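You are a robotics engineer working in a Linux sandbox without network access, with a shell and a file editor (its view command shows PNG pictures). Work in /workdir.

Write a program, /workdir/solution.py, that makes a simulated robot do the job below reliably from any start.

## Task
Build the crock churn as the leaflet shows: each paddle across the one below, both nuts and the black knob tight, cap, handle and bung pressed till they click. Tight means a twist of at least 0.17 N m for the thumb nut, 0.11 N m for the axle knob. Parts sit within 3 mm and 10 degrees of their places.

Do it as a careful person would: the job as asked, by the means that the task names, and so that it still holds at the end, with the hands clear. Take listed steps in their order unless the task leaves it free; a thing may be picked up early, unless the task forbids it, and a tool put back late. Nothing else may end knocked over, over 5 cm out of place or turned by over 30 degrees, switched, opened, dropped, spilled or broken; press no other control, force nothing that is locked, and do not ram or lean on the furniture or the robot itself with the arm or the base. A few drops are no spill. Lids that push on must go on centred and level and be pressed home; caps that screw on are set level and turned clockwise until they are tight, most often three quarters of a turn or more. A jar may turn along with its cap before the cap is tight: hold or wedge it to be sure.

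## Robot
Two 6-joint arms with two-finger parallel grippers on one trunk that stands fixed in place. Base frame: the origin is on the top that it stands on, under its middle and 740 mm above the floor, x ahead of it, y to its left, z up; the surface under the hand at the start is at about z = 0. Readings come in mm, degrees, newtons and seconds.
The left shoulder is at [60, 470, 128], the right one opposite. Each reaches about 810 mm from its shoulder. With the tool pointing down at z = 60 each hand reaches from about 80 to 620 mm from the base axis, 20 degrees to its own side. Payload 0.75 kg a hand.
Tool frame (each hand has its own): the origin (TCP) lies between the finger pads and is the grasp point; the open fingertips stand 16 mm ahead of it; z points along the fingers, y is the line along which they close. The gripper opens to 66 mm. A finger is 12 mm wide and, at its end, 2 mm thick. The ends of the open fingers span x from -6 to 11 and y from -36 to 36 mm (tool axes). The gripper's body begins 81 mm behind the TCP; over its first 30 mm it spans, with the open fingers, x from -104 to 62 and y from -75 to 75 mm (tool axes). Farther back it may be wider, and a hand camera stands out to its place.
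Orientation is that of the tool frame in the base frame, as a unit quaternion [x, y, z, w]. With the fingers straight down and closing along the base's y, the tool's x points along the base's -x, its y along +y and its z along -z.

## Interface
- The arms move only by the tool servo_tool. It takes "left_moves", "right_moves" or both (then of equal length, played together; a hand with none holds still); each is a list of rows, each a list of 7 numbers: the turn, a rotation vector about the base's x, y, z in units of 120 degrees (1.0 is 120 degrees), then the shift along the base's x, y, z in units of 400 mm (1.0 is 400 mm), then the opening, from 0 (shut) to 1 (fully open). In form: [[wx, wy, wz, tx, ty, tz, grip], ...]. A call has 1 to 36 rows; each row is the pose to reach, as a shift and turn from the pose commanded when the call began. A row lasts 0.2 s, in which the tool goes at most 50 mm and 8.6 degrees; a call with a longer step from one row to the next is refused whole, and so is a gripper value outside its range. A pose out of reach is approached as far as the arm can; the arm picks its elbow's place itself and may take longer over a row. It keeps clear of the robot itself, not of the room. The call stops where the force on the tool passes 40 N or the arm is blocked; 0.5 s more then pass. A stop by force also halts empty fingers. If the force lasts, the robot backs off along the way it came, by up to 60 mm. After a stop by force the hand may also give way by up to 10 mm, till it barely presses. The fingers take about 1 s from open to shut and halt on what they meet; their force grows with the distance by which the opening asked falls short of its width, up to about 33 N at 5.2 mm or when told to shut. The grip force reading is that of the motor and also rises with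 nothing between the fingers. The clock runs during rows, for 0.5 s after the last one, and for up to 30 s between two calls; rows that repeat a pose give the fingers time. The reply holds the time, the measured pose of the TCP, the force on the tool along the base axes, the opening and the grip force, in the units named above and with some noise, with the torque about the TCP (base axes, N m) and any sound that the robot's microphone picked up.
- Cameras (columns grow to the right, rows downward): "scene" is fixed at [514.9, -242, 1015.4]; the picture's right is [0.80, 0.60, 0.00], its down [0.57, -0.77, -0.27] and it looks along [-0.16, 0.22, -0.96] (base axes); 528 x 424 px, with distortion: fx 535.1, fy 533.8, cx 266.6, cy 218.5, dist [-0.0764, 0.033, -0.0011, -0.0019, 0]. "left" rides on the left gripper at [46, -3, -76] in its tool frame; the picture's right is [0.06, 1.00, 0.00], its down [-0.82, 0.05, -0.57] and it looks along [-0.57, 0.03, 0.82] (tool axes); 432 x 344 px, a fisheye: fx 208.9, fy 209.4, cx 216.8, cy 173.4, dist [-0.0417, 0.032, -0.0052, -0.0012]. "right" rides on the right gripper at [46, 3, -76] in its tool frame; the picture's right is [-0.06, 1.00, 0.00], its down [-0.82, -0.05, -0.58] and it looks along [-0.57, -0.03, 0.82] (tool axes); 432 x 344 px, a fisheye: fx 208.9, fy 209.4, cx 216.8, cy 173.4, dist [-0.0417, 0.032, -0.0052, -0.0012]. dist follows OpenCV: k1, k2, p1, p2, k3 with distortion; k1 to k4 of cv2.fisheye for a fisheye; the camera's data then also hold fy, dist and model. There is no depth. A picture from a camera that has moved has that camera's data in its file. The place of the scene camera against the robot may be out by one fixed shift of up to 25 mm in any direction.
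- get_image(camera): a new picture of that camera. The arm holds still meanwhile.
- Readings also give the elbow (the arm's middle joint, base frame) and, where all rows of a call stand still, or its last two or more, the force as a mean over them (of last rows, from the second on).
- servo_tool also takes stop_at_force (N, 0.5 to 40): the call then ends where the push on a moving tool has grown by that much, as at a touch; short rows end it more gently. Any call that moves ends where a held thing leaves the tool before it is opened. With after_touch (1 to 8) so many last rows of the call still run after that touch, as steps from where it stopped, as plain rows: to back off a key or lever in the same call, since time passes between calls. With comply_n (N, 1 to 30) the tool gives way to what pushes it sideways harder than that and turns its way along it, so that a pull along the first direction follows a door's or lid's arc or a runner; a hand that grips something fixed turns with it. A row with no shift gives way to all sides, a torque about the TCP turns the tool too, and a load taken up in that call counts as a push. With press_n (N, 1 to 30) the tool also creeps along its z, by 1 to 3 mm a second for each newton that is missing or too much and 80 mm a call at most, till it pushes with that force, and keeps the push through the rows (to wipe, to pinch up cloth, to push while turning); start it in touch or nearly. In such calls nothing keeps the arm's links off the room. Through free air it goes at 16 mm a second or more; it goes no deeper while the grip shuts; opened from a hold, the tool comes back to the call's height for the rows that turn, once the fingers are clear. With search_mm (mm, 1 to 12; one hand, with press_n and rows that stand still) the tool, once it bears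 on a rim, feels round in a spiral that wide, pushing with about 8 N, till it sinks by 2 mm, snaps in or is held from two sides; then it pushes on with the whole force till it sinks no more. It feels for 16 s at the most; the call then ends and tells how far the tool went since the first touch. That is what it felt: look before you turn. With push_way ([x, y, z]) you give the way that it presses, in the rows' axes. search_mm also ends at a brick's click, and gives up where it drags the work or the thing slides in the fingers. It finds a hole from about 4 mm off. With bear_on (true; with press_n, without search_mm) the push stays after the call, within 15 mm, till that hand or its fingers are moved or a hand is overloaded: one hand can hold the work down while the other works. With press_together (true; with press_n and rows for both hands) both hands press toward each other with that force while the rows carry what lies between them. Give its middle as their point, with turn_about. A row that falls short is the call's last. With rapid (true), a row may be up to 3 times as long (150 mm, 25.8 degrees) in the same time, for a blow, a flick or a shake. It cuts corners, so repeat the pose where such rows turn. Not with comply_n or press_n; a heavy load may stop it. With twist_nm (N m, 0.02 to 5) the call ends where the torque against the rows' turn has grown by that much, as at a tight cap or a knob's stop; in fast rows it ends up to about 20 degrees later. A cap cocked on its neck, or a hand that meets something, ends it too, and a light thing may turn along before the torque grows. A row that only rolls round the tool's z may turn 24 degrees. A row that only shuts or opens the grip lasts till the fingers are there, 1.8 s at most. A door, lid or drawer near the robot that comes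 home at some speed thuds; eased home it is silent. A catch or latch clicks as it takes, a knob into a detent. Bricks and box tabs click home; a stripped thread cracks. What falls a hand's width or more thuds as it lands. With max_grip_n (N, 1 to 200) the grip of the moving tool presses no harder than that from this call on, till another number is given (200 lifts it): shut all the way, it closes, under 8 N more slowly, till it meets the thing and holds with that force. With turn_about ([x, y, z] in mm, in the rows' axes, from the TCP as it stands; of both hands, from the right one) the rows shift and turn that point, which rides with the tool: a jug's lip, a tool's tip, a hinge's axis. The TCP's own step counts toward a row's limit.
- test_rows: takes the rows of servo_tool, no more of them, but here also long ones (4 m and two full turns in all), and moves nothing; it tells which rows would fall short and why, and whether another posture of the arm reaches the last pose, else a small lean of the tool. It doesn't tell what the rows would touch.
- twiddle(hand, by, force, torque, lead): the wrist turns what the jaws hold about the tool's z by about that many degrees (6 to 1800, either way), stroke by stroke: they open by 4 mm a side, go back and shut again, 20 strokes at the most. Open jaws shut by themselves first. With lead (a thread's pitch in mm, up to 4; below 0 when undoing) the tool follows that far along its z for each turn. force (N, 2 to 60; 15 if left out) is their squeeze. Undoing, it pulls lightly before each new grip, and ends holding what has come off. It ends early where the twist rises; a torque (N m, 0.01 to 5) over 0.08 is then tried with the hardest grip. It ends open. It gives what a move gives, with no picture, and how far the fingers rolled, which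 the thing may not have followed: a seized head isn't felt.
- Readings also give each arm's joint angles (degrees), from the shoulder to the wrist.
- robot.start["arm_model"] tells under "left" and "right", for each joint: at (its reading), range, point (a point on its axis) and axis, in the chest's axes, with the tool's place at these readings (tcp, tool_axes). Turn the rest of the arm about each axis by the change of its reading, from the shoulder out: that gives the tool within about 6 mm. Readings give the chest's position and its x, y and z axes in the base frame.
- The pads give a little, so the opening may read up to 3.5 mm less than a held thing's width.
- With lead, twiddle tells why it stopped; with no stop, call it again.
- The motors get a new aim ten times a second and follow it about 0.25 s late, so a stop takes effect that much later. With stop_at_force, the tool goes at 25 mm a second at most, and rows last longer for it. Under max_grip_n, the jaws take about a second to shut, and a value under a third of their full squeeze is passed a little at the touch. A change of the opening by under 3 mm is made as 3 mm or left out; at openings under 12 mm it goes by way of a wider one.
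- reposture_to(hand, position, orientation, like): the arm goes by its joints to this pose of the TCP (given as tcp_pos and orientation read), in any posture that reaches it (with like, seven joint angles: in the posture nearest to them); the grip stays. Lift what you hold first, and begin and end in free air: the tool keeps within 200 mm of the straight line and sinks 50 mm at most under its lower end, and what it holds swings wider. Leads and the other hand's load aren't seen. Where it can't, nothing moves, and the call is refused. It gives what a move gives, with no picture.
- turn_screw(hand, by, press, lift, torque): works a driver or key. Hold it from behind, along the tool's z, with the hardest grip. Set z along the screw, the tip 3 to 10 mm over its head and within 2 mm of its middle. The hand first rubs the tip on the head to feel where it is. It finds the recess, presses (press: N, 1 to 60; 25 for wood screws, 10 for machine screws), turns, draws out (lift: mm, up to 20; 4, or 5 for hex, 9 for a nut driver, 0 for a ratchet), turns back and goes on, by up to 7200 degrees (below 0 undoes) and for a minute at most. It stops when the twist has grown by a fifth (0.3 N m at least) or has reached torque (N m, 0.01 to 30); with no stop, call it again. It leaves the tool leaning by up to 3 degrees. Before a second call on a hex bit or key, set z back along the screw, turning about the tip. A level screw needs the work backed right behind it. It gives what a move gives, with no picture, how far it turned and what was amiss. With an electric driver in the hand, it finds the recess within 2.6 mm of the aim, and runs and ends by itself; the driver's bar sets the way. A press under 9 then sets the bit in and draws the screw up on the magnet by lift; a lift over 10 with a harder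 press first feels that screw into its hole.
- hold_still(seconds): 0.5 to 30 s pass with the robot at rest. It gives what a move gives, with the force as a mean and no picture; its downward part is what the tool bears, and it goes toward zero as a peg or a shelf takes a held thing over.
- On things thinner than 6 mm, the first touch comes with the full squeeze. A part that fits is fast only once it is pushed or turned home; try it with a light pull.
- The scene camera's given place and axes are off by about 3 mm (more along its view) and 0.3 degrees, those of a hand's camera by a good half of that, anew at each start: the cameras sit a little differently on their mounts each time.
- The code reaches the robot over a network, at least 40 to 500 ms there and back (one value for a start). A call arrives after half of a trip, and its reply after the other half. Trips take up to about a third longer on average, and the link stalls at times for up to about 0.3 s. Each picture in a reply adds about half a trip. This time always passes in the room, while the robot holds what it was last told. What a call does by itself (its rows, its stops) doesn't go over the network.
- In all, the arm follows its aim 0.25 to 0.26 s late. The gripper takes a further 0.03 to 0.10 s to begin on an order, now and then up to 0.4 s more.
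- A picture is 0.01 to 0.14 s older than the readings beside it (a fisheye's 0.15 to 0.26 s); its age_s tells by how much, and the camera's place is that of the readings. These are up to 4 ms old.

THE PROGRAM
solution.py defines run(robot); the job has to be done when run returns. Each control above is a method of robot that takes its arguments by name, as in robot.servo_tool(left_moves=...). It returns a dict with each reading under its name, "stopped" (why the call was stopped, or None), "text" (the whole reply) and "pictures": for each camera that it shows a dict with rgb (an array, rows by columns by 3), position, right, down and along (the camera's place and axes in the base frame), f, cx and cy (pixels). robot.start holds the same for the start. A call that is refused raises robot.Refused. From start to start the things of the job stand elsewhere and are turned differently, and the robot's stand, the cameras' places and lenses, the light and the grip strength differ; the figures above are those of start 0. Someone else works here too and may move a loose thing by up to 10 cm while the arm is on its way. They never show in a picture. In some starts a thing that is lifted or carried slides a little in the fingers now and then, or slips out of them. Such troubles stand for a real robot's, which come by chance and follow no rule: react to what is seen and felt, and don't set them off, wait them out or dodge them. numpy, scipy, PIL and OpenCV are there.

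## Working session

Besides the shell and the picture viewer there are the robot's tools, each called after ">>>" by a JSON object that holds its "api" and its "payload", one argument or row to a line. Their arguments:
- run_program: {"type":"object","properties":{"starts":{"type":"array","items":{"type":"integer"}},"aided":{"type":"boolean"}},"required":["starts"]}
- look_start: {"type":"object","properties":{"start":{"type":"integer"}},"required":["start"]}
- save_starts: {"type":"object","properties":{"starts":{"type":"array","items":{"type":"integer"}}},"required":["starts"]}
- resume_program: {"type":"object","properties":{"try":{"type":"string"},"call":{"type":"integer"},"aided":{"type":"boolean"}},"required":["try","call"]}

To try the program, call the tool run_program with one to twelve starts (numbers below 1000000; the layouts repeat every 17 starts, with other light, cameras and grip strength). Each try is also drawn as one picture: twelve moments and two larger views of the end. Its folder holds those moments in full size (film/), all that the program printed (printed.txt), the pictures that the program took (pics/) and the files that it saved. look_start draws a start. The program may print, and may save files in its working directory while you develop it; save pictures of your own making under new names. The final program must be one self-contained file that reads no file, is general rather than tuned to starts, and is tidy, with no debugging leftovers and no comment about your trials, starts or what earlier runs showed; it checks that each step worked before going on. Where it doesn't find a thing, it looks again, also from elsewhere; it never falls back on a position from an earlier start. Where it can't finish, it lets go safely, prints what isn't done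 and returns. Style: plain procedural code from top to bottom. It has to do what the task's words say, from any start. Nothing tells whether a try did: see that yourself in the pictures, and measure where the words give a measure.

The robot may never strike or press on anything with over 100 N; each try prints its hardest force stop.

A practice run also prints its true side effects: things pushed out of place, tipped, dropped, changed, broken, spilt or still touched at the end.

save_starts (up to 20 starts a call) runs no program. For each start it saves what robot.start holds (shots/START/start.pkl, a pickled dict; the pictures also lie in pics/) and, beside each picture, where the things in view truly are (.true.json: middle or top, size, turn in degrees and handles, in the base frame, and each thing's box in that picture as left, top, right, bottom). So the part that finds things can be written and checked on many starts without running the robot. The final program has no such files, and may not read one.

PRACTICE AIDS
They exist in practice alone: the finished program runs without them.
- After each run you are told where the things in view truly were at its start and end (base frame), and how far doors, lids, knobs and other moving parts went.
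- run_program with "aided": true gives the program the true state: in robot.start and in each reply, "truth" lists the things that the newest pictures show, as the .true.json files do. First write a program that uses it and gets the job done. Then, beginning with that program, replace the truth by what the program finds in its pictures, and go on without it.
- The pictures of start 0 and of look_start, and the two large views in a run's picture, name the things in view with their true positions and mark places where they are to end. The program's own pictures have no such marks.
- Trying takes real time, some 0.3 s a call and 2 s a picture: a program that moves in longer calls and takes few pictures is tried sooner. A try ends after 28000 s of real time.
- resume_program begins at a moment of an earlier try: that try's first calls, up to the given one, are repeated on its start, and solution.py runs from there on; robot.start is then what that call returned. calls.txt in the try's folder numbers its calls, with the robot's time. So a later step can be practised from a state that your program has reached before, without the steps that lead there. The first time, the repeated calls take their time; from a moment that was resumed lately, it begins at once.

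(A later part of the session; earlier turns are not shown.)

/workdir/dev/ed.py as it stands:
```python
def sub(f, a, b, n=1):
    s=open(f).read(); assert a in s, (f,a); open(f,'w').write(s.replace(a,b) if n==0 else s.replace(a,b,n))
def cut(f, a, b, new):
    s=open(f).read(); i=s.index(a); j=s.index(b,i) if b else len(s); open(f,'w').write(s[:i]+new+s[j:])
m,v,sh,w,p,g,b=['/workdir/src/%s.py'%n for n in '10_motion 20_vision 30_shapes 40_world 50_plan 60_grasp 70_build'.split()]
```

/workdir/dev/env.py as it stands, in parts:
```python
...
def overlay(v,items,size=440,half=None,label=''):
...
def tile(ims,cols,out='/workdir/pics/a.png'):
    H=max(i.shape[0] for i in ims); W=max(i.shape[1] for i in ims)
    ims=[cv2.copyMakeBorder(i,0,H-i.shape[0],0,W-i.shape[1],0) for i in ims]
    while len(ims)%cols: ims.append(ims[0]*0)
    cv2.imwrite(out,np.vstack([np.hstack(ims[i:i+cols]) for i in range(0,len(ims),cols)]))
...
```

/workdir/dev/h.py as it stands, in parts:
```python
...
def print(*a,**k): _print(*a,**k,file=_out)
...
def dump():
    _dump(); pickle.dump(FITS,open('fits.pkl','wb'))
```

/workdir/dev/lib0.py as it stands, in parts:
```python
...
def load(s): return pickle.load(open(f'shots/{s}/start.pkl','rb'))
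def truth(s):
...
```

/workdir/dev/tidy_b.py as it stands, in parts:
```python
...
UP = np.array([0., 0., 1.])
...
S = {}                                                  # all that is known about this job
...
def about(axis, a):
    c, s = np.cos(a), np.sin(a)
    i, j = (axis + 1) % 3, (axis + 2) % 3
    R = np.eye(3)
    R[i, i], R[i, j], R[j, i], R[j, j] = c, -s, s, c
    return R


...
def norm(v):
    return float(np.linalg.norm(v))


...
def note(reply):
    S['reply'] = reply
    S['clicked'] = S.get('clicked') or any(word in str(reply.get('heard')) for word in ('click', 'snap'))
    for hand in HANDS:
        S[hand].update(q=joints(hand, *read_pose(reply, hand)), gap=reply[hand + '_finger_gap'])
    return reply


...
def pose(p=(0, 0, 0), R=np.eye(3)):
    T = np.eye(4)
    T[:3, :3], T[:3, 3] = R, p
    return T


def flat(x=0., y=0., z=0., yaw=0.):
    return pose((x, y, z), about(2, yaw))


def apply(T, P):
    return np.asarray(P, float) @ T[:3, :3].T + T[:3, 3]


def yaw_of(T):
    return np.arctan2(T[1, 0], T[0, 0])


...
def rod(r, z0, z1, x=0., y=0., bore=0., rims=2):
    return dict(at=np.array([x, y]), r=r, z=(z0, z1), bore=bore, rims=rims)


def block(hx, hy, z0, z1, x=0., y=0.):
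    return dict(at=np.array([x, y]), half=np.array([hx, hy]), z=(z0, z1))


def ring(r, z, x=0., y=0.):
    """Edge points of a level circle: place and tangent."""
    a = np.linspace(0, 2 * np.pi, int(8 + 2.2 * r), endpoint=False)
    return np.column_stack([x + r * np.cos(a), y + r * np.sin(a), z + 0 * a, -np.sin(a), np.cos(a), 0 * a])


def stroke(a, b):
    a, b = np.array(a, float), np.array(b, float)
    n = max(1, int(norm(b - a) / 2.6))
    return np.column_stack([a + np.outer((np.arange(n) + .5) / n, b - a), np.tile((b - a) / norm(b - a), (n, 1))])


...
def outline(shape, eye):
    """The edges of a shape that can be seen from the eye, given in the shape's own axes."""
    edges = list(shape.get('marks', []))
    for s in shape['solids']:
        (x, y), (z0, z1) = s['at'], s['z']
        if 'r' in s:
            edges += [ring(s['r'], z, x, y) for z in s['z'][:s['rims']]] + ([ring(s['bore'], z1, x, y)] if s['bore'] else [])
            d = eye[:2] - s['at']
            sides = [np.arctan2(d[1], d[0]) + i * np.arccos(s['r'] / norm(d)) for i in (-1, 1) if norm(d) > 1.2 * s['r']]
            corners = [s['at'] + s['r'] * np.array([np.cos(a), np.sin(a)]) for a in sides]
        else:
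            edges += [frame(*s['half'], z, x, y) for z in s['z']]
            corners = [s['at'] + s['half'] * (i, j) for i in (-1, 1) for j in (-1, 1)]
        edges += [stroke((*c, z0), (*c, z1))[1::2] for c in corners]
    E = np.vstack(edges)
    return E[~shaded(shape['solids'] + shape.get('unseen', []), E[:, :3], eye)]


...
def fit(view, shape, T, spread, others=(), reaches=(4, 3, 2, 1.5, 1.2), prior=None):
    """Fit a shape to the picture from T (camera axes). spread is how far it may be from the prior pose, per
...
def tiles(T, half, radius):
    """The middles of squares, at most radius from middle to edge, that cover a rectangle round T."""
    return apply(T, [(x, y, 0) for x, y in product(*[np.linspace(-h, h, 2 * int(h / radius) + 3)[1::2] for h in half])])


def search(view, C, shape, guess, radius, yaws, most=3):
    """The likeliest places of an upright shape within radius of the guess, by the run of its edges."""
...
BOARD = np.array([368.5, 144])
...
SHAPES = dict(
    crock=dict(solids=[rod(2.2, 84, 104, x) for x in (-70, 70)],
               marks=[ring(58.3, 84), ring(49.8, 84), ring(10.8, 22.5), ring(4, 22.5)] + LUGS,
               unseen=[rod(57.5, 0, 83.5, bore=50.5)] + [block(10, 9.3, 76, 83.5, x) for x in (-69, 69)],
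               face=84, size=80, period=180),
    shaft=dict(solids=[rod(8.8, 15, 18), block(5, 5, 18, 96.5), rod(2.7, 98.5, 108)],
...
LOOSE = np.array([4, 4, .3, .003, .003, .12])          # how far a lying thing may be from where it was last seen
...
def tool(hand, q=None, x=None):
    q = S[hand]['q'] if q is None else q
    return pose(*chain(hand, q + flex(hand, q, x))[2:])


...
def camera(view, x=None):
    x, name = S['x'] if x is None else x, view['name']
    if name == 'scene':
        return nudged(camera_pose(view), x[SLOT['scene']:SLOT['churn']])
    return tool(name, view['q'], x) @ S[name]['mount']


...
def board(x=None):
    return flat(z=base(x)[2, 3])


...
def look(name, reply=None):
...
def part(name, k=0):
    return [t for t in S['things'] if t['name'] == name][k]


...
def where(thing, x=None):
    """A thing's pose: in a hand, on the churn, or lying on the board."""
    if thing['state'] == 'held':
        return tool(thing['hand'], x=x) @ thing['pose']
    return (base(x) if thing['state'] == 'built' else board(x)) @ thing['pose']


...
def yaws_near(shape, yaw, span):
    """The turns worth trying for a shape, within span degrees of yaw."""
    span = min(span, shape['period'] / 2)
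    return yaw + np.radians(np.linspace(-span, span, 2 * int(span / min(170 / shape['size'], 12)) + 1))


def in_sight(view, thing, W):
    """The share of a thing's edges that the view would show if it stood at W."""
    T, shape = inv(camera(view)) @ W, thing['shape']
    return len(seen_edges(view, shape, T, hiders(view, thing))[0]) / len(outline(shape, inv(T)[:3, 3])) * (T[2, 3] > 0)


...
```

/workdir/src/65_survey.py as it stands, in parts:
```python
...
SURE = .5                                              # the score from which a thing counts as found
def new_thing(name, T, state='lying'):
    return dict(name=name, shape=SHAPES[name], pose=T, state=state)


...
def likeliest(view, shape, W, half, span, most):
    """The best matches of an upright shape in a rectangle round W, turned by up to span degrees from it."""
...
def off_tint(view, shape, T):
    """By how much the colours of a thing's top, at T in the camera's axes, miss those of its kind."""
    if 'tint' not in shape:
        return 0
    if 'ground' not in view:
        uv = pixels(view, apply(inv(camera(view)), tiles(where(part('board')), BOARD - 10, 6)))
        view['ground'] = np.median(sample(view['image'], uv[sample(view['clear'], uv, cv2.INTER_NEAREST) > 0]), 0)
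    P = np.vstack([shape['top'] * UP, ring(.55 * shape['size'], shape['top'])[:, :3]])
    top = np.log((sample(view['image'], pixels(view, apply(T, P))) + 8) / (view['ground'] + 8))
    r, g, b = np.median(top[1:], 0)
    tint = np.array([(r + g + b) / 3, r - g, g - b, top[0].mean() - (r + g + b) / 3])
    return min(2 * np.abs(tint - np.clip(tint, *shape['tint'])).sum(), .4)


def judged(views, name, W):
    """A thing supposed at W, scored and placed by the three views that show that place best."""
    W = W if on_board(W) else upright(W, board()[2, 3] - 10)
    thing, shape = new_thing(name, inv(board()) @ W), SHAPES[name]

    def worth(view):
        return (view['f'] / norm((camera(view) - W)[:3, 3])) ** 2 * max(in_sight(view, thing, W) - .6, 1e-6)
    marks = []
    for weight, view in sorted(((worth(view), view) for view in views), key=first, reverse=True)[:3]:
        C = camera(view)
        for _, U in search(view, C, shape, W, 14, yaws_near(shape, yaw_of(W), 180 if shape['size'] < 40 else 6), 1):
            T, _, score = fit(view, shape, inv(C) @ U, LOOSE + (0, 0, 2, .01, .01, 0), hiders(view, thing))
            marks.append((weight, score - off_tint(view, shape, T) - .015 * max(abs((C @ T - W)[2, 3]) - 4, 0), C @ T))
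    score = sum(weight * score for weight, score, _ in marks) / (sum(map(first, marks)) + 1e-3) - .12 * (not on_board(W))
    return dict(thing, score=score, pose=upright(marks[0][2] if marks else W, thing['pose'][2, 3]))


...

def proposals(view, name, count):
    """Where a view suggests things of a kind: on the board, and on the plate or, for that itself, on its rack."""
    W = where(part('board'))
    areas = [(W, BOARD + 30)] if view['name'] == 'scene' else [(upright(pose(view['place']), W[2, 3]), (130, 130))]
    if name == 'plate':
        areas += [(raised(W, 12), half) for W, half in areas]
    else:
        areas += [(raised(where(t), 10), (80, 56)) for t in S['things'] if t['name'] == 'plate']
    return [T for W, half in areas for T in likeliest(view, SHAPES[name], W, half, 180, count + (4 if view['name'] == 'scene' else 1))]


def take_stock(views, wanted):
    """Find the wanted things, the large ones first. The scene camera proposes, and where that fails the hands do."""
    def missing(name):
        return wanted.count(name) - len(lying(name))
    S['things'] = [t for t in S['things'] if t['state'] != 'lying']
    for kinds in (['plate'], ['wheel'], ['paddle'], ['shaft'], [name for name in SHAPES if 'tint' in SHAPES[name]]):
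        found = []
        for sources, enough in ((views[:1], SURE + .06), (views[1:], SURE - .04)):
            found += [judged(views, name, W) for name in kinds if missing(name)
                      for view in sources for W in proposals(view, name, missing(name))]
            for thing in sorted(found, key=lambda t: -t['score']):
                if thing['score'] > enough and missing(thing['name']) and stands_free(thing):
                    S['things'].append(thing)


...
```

View /workdir/pics/a.png

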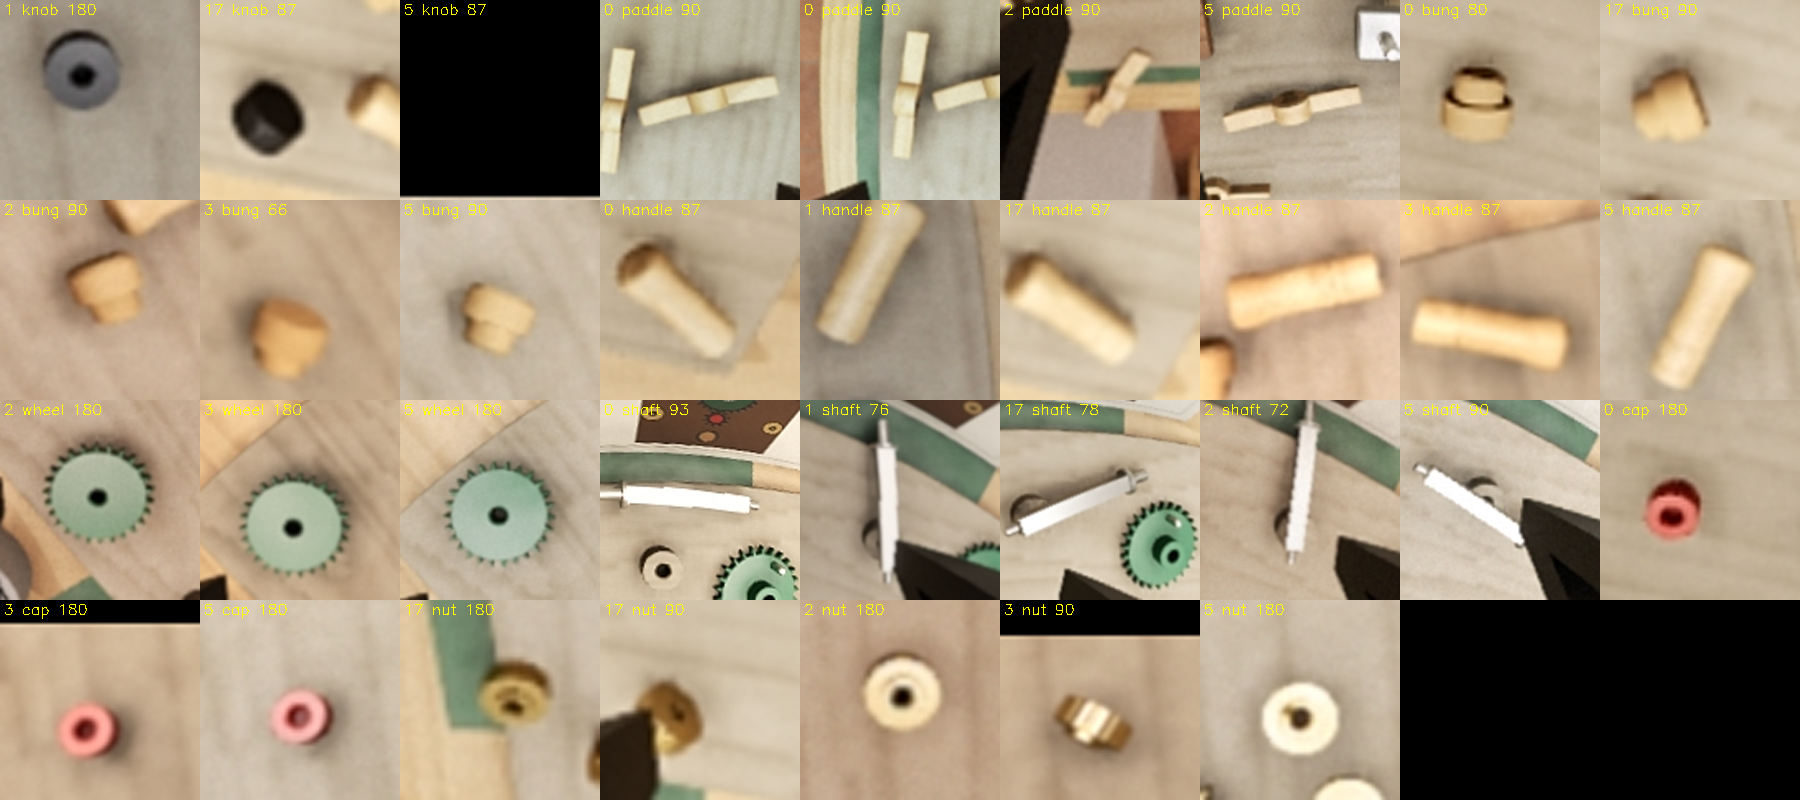

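```bash
cd /workdir; cp -r src dev/src_tidy_b; python - <<'E'
exec(open('/workdir/dev/ed.py').read())
sv='/workdir/src/65_survey.py'; rn='/workdir/src/80_run.py'
sub(v,'''    edges = list(shape.get('marks', []))
''','''    if 'rest' in shape:
        E = outline(shape['of'], apply(inv(shape['rest']), eye))
        return np.column_stack([apply(shape['rest'], E[:, :3]), E[:, 3:] @ shape['rest'][:3, :3].T])
    edges = list(shape.get('marks', []))
''')
open(sh,'a').write('''

def tipped(name, tilt, under=()):
    """A part tipped over about x by tilt degrees, as a shape of its own; under are the marks on its underside."""
    shape, c, s = SHAPES[name], abs(np.cos(np.radians(tilt))), np.sin(np.radians(tilt))
    r, h = shape['width'] / 2, shape['top'] / 2
    middle = r * s + h * c
    return dict(of=dict(shape, marks=shape.get('marks', []) + list(under)), solids=[],
                rest=pose(middle * UP, about(0, -np.radians(tilt))) @ pose(-h * UP),
                bulk=[block(shape['size'], r * c + h * s, 0, 2 * middle)], face=middle, size=max(shape['size'], h), top=2 * middle,
                period=360, width=shape['width'], floor=0, at=(0, (shape['floor'] + 10 - h) * s), jaws=(0, 180))


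def tumbled(name, tilt, back, under=(), **how):
    """A part as it may lie after a fall. Once gripped, it counts as the shape that is tipped less by back degrees."""
    shape, then = dict(tipped(name, tilt, under), **how), dict(tipped(name, tilt - back, under), **how)
    shape.update(then=then, righted=shape['rest'] @ inv(then['rest']))
    if tilt == 180:
        shape.update(period=0, face=shape['top'], ends=[dict(jaws=(a, a + 180), righted=flat(yaw=np.radians(a)) @ shape['righted']) for a in (45, 90, 135)], width=shape['width'])
    return shape


BORE = [ring(3.3, 0)]
TUMBLED = dict(paddle=[tumbled('paddle', 90, 52, width=12.4, floor=8, at=(0, 0), jaws=(90, 270), period=180)],
               nut=[tumbled('nut', 90, 90, [ring(7.5, 0)])], handle=[tumbled('handle', 90, 90, BORE)], bung=[tumbled('bung', 90, 90)],
               cap=[tumbled('cap', 90, 90, BORE), tumbled('cap', 180, 90, BORE)],
               knob=[tumbled('knob', 90, 90, BORE), tumbled('knob', 180, 90, BORE)])
''')
sub(sv,"def judged(views, name, W):","def judged(views, name, shape, W):")
sub(sv,"    thing, shape = new_thing(name, inv(board()) @ W), SHAPES[name]\n","    thing = dict(new_thing(name, inv(board()) @ W), shape=shape)\n")
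sub(sv,"def proposals(view, name, count):","def proposals(view, name, shape, count):")
sub(sv,"likeliest(view, SHAPES[name], W, half, 180,","likeliest(view, shape, W, half, 180,")
cut(sv,"        for sources, enough in","            for thing in sorted(found",'''        for sources, enough, fallen in ((views[:1], SURE + .06, []), (views[1:], SURE - .04, TUMBLED.get(wanted[0], []))):
            found += [judged(views, name, shape, W) for name in kinds if missing(name)
                      for shape in [SHAPES[name]] + fallen * (name == wanted[0])
                      for view in sources for W in proposals(view, name, shape, missing(name))]
''')
E
cat > /tmp/t2.py <<'E'
exec(open('/workdir/dev/env.py').read())
import re
NAMES={'churn paddle':'paddle','dasher shaft':'shaft','brass pinion':'pinion','crank wheel':'wheel','thumb nut':'nut','shaft cap':'cap','axle knob':'knob','crank handle':'handle','cork bung':'bung'}
def scene(run):
    L=pickle.load(open(f'/workdir/runs/{run}/log.pkl','rb')); txt=open(f'/workdir/runs/{run}/trace.txt').read()
    n0,n1=[int(x) for x in re.findall(r'CHECKPOINT \w+ call (\d+)',txt)]
    r=L[n1][2]; S.clear(); S.update(pickle.load(open('/workdir/ck/%.2f_%.1f_%.1f.pkl'%(r['time_s'],r['left_tcp_pos'][0],r['right_tcp_pos'][0]),'rb')))
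    for t in S['things']: t['shape']=SHAPES[t['name']]
    for j in S['todo']: j['finish']=globals()[j['finish']]
    views=[]; places=sorted(tiles(where(part('board')),BOARD,100),key=lambda P:P[1]); truth={}; cov=S['cov'].copy()
    for c in range(n0+1,n1+1):
        n,k,o=L[c]
        if 'left_tcp_pos' in o: note(o)
        if n=='get_image' and not(views and k['camera']=='scene'):
            v=look(k['camera'],o)
            if k['camera']!='scene':
                C=camera(v); P=min(places,key=lambda P:norm(np.cross(P-C[:3,3],tool(k['camera'])[:3,:3]@(-.34,0,.94)))); v['place']=P
            views.append(v)
            for t in o['truth']:
                if t['name'] in NAMES: truth[(t['name'],*np.round(t['centre'][:2]))]=t
    S['cov']=cov
    return views,list(truth.values())
def near(truth,W):
    t=min(truth,key=lambda t:norm(np.array(t['centre'][:2])-W[:2,3])); d=norm(np.array(t['centre'][:2])-W[:2,3])
    return '%s tilt %s d %.0f yaw %.0f/%.0f'%(NAMES[t['name']],t.get('tilt'),d,t['yaw'],np.degrees(yaw_of(W))) if d<25 else 'nothing %s'%W[:3,3].round()
if __name__=='__main__':
    run=sys.argv[1]; views,truth=scene(run); out=[]
    for name in TUMBLED:
        t0=time.time(); res=[]
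        for shape in [SHAPES[name]]+TUMBLED[name]:
            f=[judged(views,name,shape,W) for v in views[1:] for W in proposals(v,name,shape,1)]
            f.sort(key=lambda t:-t['score']); keep=[]
            for t in f:
                if all(norm((where(t)-where(u))[:2,3])>12 for u in keep): keep.append(t)
            tilt=round(np.degrees(np.arccos(np.clip(shape['rest'][2,2],-1,1)))) if 'rest' in shape else 0
            print(run[4:],name,tilt,' | '.join('%.2f %s'%(t['score'],near(truth,where(t))) for t in keep[:4]),'%.0fs'%(time.time()-t0),flush=True)
            out+=[(name,tilt,t['score'],where(t)) for t in keep[:4]]
    pickle.dump(out,open('/tmp/%s.pkl'%run,'wb'))
E
nproc; for s in 0 1 2 3 5 17; do (OMP_NUM_THREADS=1 timeout 560 python /tmp/t2.py 042_start$s > /tmp/o$s.txt 2>&1 &) ; done; sleep 240; cat /tmp/o0.txt /tmp/o17.txt /tmp/o5.txt | cut -c1-230
```

```text
2
start0 paddle 0 0.87 paddle tilt 0 d 3 yaw 46/46 | 0.82 paddle tilt 0 d 4 yaw 46/46 | 0.47 nothing [315. 241.  -3.] | 0.46 paddle tilt 90 d 1 yaw -21/-22 69s
start0 paddle 90 0.70 paddle tilt 90 d 3 yaw -21/-22 | 0.59 nothing [ 110. -182.   29.] | 0.57 shaft tilt 93 d 3 yaw -138/43 | 0.54 nothing [  47. -171.    7.] 128s
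start0 nut 0 0.81 nut tilt 0 d 2 yaw -75/0 | 0.81 nut tilt 0 d 3 yaw 170/0 | 0.63 paddle tilt 0 d 3 yaw 46/-0 | 0.59 paddle tilt 0 d 4 yaw 46/-0 5s
start0 nut 90 0.61 shaft tilt 93 d 2 yaw -138/43 | 0.59 knob tilt 0 d 7 yaw 150/48 | 0.56 bung tilt 80 d 3 yaw 49/-121 | 0.53 paddle tilt 90 d 23 yaw -21/159 25s
start0 handle 0 0.39 paddle tilt 90 d 8 yaw 39/0 | 0.24 paddle tilt 90 d 3 yaw -21/0 | 0.21 nothing [ 128. -142.   29.] | 0.20 cap tilt 180 d 3 yaw 172/-0 6s
start0 handle 90 0.72 handle tilt 87 d 3 yaw -84/102 | 0.59 nothing [  57. -157.   29.] | 0.57 nothing [  79. -178.   29.] | 0.54 nothing [342. 272.  -3.] 36s
start0 bung 0 0.43 paddle tilt 90 d 1 yaw -21/0 | 0.38 paddle tilt 90 d 5 yaw 39/-0 | 0.26 knob tilt 0 d 8 yaw 150/0 | 0.19 nut tilt 0 d 6 yaw -75/0 6s
start0 bung 90 0.61 bung tilt 80 d 3 yaw 49/-126 | 0.56 knob tilt 0 d 6 yaw 150/50 | 0.52 nothing [  36. -171.    7.] | 0.51 nothing [ 126. -146.   29.] 36s
start0 cap 0 0.21 pinion tilt 0 d 4 yaw -177/-0 | 0.18 cap tilt 180 d 3 yaw 172/-0 | 0.13 wheel tilt 0 d 3 yaw 26/-0 | 0.11 nothing [  56. -180.   29.] 5s
start17 paddle 0 0.89 paddle tilt 0 d 3 yaw 46/46 | 0.85 paddle tilt 0 d 3 yaw 42/42 | 0.82 paddle tilt 0 d 4 yaw 46/46 | 0.81 paddle tilt 0 d 2 yaw 26/26 71s
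start17 paddle 90 0.63 nothing [ 109. -182.   30.] | 0.58 nothing [  58. -183.    8.] | 0.56 shaft tilt 78 d 2 yaw 68/68 | 0.52 nothing [88. 39. -2.] 132s
start17 nut 0 0.67 paddle tilt 0 d 3 yaw 46/-0 | 0.65 paddle tilt 0 d 4 yaw 42/0 | 0.63 paddle tilt 0 d 2 yaw 26/0 | 0.47 nut tilt 180 d 4 yaw 43/0 5s
start17 nut 90 0.65 nut tilt 90 d 4 yaw -174/9 | 0.56 shaft tilt 78 d 22 yaw 68/-108 | 0.54 shaft tilt 78 d 23 yaw 68/62 | 0.53 knob tilt 87 d 4 yaw -161/-162 26s
start17 handle 0 0.26 nothing [ 100. -114.   30.] | 0.23 nothing [ 124. -146.   30.] | 0.20 nut tilt 90 d 9 yaw -174/-0 | 0.19 cap tilt 0 d 3 yaw -127/-0 6s
start17 handle 90 0.74 handle tilt 87 d 2 yaw -72/111 | 0.61 nothing [  52. -151.    8.] | 0.59 nothing [  82. -180.    8.] | 0.58 nothing [230.  86.   8.] 37s
start17 bung 0 0.23 nut tilt 180 d 9 yaw 43/0 | 0.19 wheel tilt 0 d 2 yaw 46/0 | 0.18 paddle tilt 0 d 5 yaw 46/0 | 0.17 paddle tilt 0 d 3 yaw 26/0 6s
start17 bung 90 0.60 knob tilt 87 d 4 yaw -161/24 | 0.53 nut tilt 90 d 7 yaw -174/121 | 0.50 nothing [ 124. -145.   30.] | 0.48 nothing [351. 173.   8.] 38s
start17 cap 0 0.75 cap tilt 0 d 2 yaw -127/0 | 0.15 pinion tilt 0 d 7 yaw 26/0 | 0.11 nothing [ 135. -128.    8.] | 0.10 nut tilt 180 d 8 yaw 43/0 4s
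start5 paddle 0 0.89 paddle tilt 0 d 5 yaw 135/-45 | 0.87 paddle tilt 0 d 5 yaw 135/-45 | 0.84 paddle tilt 0 d 3 yaw 135/-45 | 0.45 nothing [ 409. -279.   31.] 69s
start5 paddle 90 0.66 paddle tilt 90 d 5 yaw 142/-34 | 0.64 nothing [ 442. -320.    9.] | 0.62 nothing [ 391. -269.    9.] | 0.60 nothing [ 413. -294.   31.] 129s
start5 nut 0 0.80 nut tilt 180 d 4 yaw -81/0 | 0.77 nut tilt 0 d 5 yaw 135/-0 | 0.68 paddle tilt 0 d 5 yaw 135/-0 | 0.62 paddle tilt 0 d 5 yaw 135/0 5s
start5 nut 90 0.63 nothing [ 407. -289.   31.] | 0.63 nothing [ 457. -337.   -1.] | 0.58 nothing [ 427. -309.   31.] | 0.57 nothing [364. -29.   9.] 25s
start5 handle 0 0.41 handle tilt 87 d 20 yaw -172/0 | 0.31 nothing [149.  40.   9.] | 0.23 pinion tilt 0 d 13 yaw 139/0 | 0.19 nothing [ 489. -224.    9.] 6s
start5 handle 90 0.67 handle tilt 87 d 2 yaw -172/-169 | 0.63 nothing [177. -31.   9.] | 0.61 nothing [ 381. -234.   31.] | 0.61 nothing [ 340. -298.   -1.] 36s
start5 bung 0 0.22 paddle tilt 0 d 13 yaw 135/-0 | 0.19 nut tilt 180 d 5 yaw -81/0 | 0.18 paddle tilt 0 d 10 yaw 135/0 | 0.18 paddle tilt 0 d 9 yaw 135/0 6s
start5 bung 90 0.60 nothing [ 448. -323.    9.] | 0.57 nothing [ 432. -307.   31.] | 0.55 bung tilt 90 d 3 yaw 174/99 | 0.55 nothing [376. -59.   9.] 36s
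start5 cap 0 0.20 cap tilt 180 d 5 yaw 15/-0 | 0.18 nothing [ 469. -246.    9.] | 0.16 nothing [319. -56.   9.] | 0.14 pinion tilt 0 d 6 yaw 139/0 4s
```

```bash
cd /workdir; pkill -f t2.py; cat > /tmp/t3.py <<'E'
src=open('/tmp/t2.py').read().split("if __name__")[0]; exec(src)
ims=[]
for s in (0,17,5,2,3,1):
    views,truth=scene('042_start%d'%s)
    for t in truth:
        name=NAMES[t['name']]
        if name in TUMBLED and 70<(t.get('tilt') or 0)<110 and name!='paddle':
            shape=TUMBLED[name][0]; W=flat(*t['centre'][:2],board()[2,3]); th=dict(new_thing(name,inv(board())@W),shape=shape)
            v=max(views[1:],key=lambda v:(1/norm((camera(v)-W)[:3,3]))**2*max(in_sight(v,th,W)-.6,1e-6)); C=camera(v)
            U=search(v,C,shape,W,9,yaws_near(shape,0,180),1)[0][1]
            for k in (0,1):
                T,_,sc=fit(v,shape,inv(C)@U@flat(yaw=k*np.pi),LOOSE+(0,0,2,.01,.01,0))
                ims.append(overlay(v,[(shape,T)],230,None,'%d %s %.2f'%(s,name,sc)))
tile(ims,8)
E
python /tmp/t3.py
```

```text
(no output)
```

View /workdir/pics/a.png

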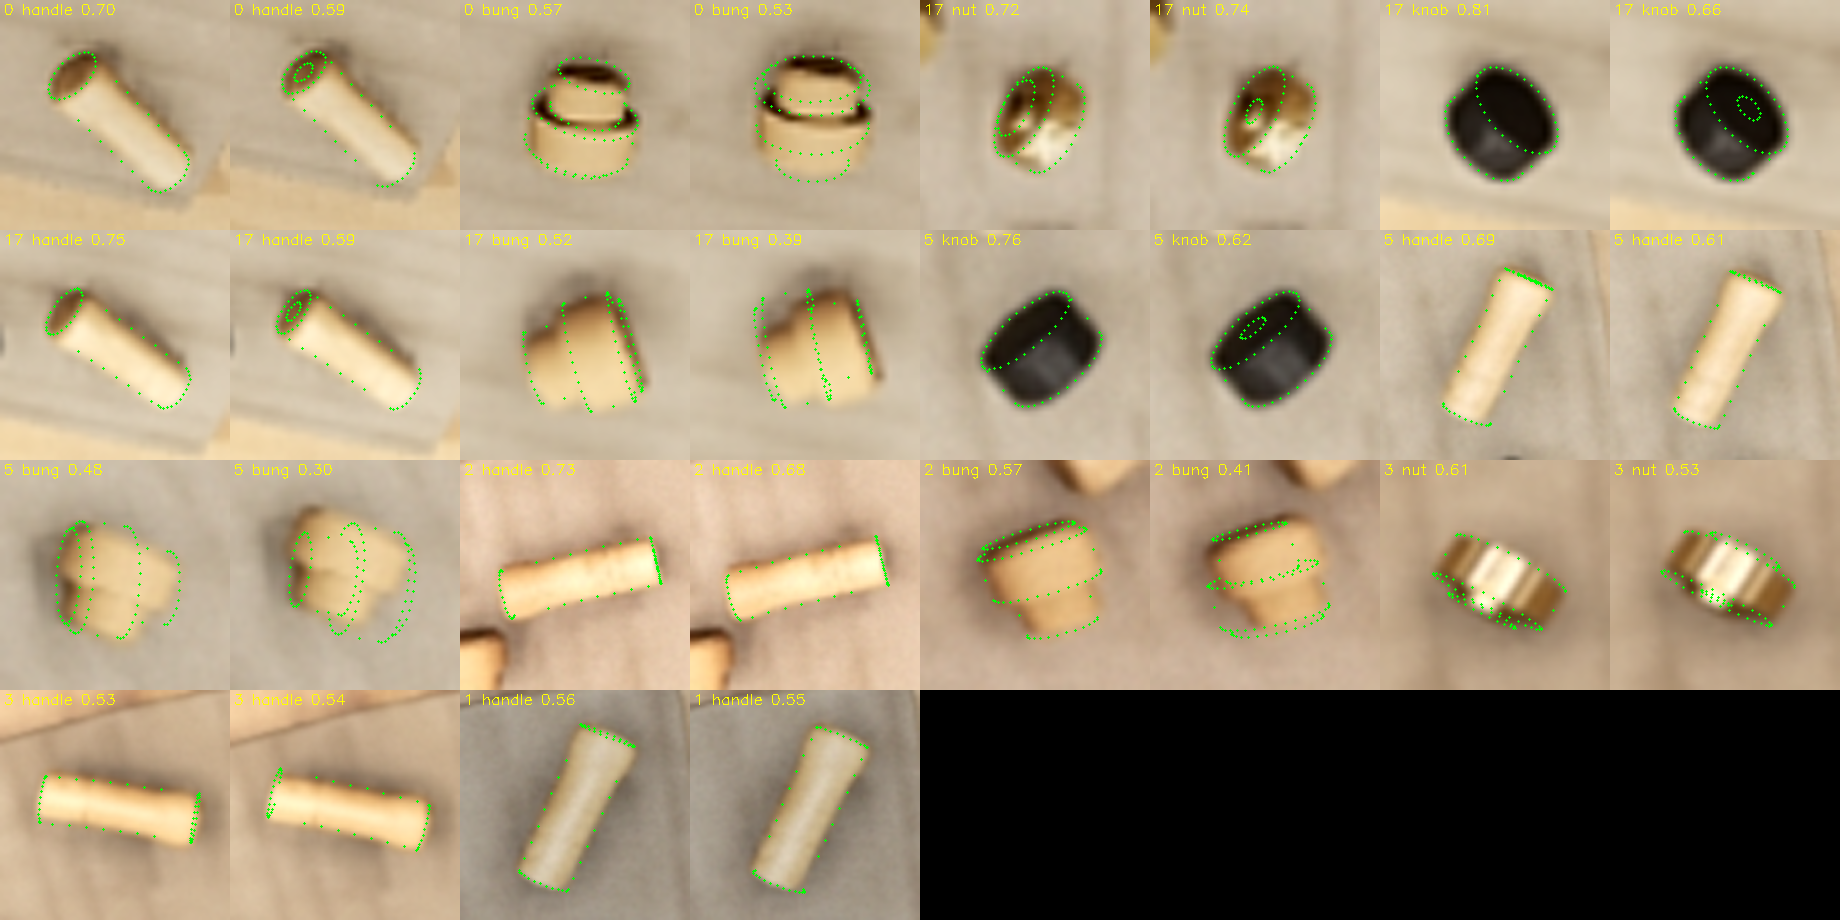

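```bash
cd /workdir; python - <<'E'
exec(open('/workdir/dev/ed.py').read())
sv='/workdir/src/65_survey.py'
sub(v,"stroke((*c, z0), (*c, z1))[1::2] for c in corners]","stroke((*c, z0), (*c, z1))[slice(None) if 'whole' in shape else slice(1, None, 2)] for c in corners]")
cut(sh,"def tipped(",None,'''def tipped(shape, tilt):
    """A part tipped over about x by tilt degrees, as a shape of its own."""
    c, s, r, h = abs(np.cos(np.radians(tilt))), np.sin(np.radians(tilt)), shape['width'] / 2, shape['top'] / 2
    middle = r * s + h * c
    return dict(of=dict(shape, whole=True), rest=pose(middle * UP, about(0, -np.radians(tilt))) @ pose(-h * UP), solids=[],
                bulk=[block(shape['size'], r * c + h * s, 0, 2 * middle)], face=middle, size=max(shape['size'], h), top=2 * middle,
                period=360, width=shape['width'], floor=0, at=(0, (shape['floor'] + 10 - h) * s), jaws=(0, 180))


def tumbled(shape, tilt, back, tint, **how):
    """A part as it may lie after a fall. Once gripped, it counts as the shape that is tipped less by back degrees."""
    now, then = [dict(tipped(shape, a), tint=tint, **how) for a in (tilt, tilt - back)]
    now.update(then=then, righted=now['rest'] @ inv(then['rest']))
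    if tilt == 90:
        return dict(now, spots=now.get('spots', np.linspace((0, -.3 * shape['top'], 1.5 * now['face']), (0, .3 * shape['top'], 1.5 * now['face']), 7)))
    return dict(now, period=0, ends=[dict(jaws=(a, a + 180), righted=flat(yaw=np.radians(a)) @ now['righted']) for a in (45, 90, 135)])


WOOD = (-.1, -.15, -.05, -9), (.6, .2, .4, 9)
KNOB, CAP = [dict(SHAPES[name], marks=SHAPES[name].get('marks', []) + [ring(3.3, 0)]) for name in ('knob', 'cap')]
HANDLE = dict(SHAPES['handle'], solids=[rod(7.9, 0, 14, rims=1), rod(7.5, 14, 32, rims=0), rod(8.4, 32, 39, rims=0), rod(9.2, 39, 47, rims=0)])
TUMBLED = dict(paddle=[tumbled(SHAPES['paddle'], 90, 52, WOOD, width=12.4, floor=8, at=(0, 0), jaws=(90, 270), period=180,
                               spots=np.linspace((-38, 0, 15), (38, 0, 15), 7))],
               nut=[tumbled(SHAPES['nut'], 90, 90, WOOD)], handle=[tumbled(HANDLE, 90, 90, WOOD)], bung=[tumbled(SHAPES['bung'], 90, 90, WOOD)],
               cap=[tumbled(CAP, 90, 90, WOOD), tumbled(CAP, 180, 90, WOOD)],
               knob=[tumbled(KNOB, 90, 90, WOOD), tumbled(KNOB, 180, 90, WOOD)])
''')
sub(sv,"    P = np.vstack([shape['top'] * UP, ring(.55 * shape['size'], shape['top'])[:, :3]])","    P = shape.get('spots', np.vstack([shape['top'] * UP, ring(.55 * shape['size'], shape['top'])[:, :3]]))")
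sub(sv,"    return min(2 * np.abs(tint - np.clip","    S['dbg'] = tint\n    return min(2 * np.abs(tint - np.clip")
E
cat > /tmp/t3.py <<'E'
src=open('/tmp/t2.py').read().split("if __name__")[0]; exec(src)
ims=[]; rows=[]
for s in (0,17,5,2,3,1):
    views,truth=scene('042_start%d'%s)
    for t in truth:
        name=NAMES[t['name']]; tilt=t.get('tilt') or 0
        if name in TUMBLED and (70<tilt<110 or tilt>170 and name in('cap','knob')):
            shape=TUMBLED[name][tilt>170]; W=flat(*t['centre'][:2],board()[2,3]-(10 if t['centre'][2]<14 else 0)); th=dict(new_thing(name,inv(board())@W),shape=shape)
            vs=sorted(views[1:],key=lambda v:-(1/norm((camera(v)-W)[:3,3]))**2*max(in_sight(v,th,W)-.6,1e-6))[:2]
            for v in vs:
                C=camera(v); f=search(v,C,shape,W,9,yaws_near(shape,0,180),1)
                if not f: continue
                U=f[0][1]; sc=[]
                for k in (1,0):
                    T,_,x=fit(v,shape,inv(C)@U@flat(yaw=k*np.pi),LOOSE+(0,0,2,.01,.01,0)); sc.append(x)
                off_tint(v,shape,T); rows.append('%s %d s%d score %.2f flipped %.2f tint %s'%(name,tilt,s,sc[1],sc[0],S['dbg'].round(2)))
                ims.append((name,overlay(v,[(shape,T)],190,None,'%d %s %.2f'%(s,name,sc[1]))))
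print('\n'.join(sorted(rows)))
tile([i for _,i in sorted(ims,key=first)],10)
E
python /tmp/t3.py
```

```text
bung 80 s0 score 0.58 flipped 0.52 tint [ 0.05  0.06  0.15 -0.01]
bung 80 s0 score 0.64 flipped 0.56 tint [ 0.02  0.07  0.17 -0.  ]
bung 90 s17 score 0.53 flipped 0.40 tint [ 0.06  0.05  0.14 -0.04]
bung 90 s17 score 0.62 flipped 0.44 tint [0.11 0.03 0.11 0.03]
bung 90 s2 score 0.61 flipped 0.40 tint [ 0.08  0.04  0.15 -0.06]
bung 90 s2 score 0.64 flipped 0.48 tint [ 0.07 -0.01  0.13 -0.01]
bung 90 s5 score 0.46 flipped 0.32 tint [ 0.08  0.05  0.14 -0.02]
bung 90 s5 score 0.58 flipped 0.38 tint [ 0.08  0.05  0.12 -0.01]
cap 180 s0 score 0.77 flipped 0.77 tint [-0.25  0.53 -0.04 -2.03]
cap 180 s0 score 0.79 flipped 0.79 tint [-0.37  0.71 -0.03 -1.84]
cap 180 s3 score 0.73 flipped 0.73 tint [-0.33  0.71 -0.08 -1.55]
cap 180 s3 score 0.79 flipped 0.79 tint [ 0.05  0.3  -0.14 -1.06]
cap 180 s5 score 0.76 flipped 0.76 tint [ 0.01  0.28 -0.1  -0.53]
cap 180 s5 score 0.77 flipped 0.77 tint [-0.28  0.61 -0.03 -2.04]
handle 87 s0 score 0.65 flipped 0.70 tint [ 0.18 -0.01  0.01  0.  ]
handle 87 s0 score 0.68 flipped 0.67 tint [ 0.18 -0.    0.01  0.03]
handle 87 s1 score 0.56 flipped 0.47 tint [ 0.26 -0.    0.03 -0.  ]
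handle 87 s1 score 0.60 flipped 0.57 tint [0.2  0.   0.02 0.01]
handle 87 s17 score 0.71 flipped 0.68 tint [ 0.17 -0.02  0.05  0.04]
handle 87 s17 score 0.73 flipped 0.68 tint [0.17 0.01 0.05 0.03]
handle 87 s2 score 0.70 flipped 0.67 tint [ 0.15 -0.07  0.03 -0.04]
handle 87 s2 score 0.72 flipped 0.67 tint [0.19 0.   0.05 0.02]
handle 87 s3 score 0.56 flipped 0.57 tint [ 0.24 -0.06  0.01  0.03]
handle 87 s3 score 0.72 flipped 0.64 tint [ 0.35 -0.02 -0.    0.02]
handle 87 s5 score 0.62 flipped 0.67 tint [0.19 0.02 0.04 0.04]
handle 87 s5 score 0.65 flipped 0.60 tint [0.14 0.02 0.05 0.02]
knob 180 s1 score 0.76 flipped 0.76 tint [-0.41 -0.04 -0.13 -2.18]
knob 180 s1 score 0.88 flipped 0.88 tint [-0.85 -0.02 -0.08 -2.07]
knob 87 s17 score 0.82 flipped 0.67 tint [-0.93  0.02 -0.04  0.01]
knob 87 s17 score 0.82 flipped 0.67 tint [-1.3   0.07 -0.02  0.51]
knob 87 s5 score 0.78 flipped 0.63 tint [-0.9  -0.02 -0.07  0.05]
knob 87 s5 score 0.83 flipped 0.69 tint [-0.79 -0.   -0.06 -0.05]
nut 90 s17 score 0.70 flipped 0.68 tint [ 0.1   0.    0.09 -0.55]
nut 90 s17 score 0.80 flipped 0.75 tint [ 0.08  0.01  0.07 -0.46]
nut 90 s3 score 0.66 flipped 0.58 tint [ 0.36 -0.11 -0.06 -0.  ]
nut 90 s3 score 0.75 flipped 0.72 tint [ 0.14 -0.03  0.07 -1.25]
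paddle 90 s0 score 0.49 flipped 0.51 tint [ 0.21 -0.02 -0.01  0.02]
paddle 90 s0 score 0.63 flipped 0.67 tint [0.18 0.   0.03 0.  ]
paddle 90 s0 score 0.66 flipped 0.71 tint [ 0.19 -0.01  0.03  0.02]
paddle 90 s0 score 0.72 flipped 0.68 tint [0.14 0.02 0.04 0.03]
paddle 90 s2 score 0.59 flipped 0.60 tint [ 0.19 -0.01  0.02  0.08]
paddle 90 s2 score 0.65 flipped 0.66 tint [ 0.18 -0.01  0.04  0.02]
paddle 90 s5 score 0.62 flipped 0.59 tint [ 0.24 -0.01 -0.   -0.03]
paddle 90 s5 score 0.68 flipped 0.63 tint [ 0.21  0.   -0.01  0.02]
```

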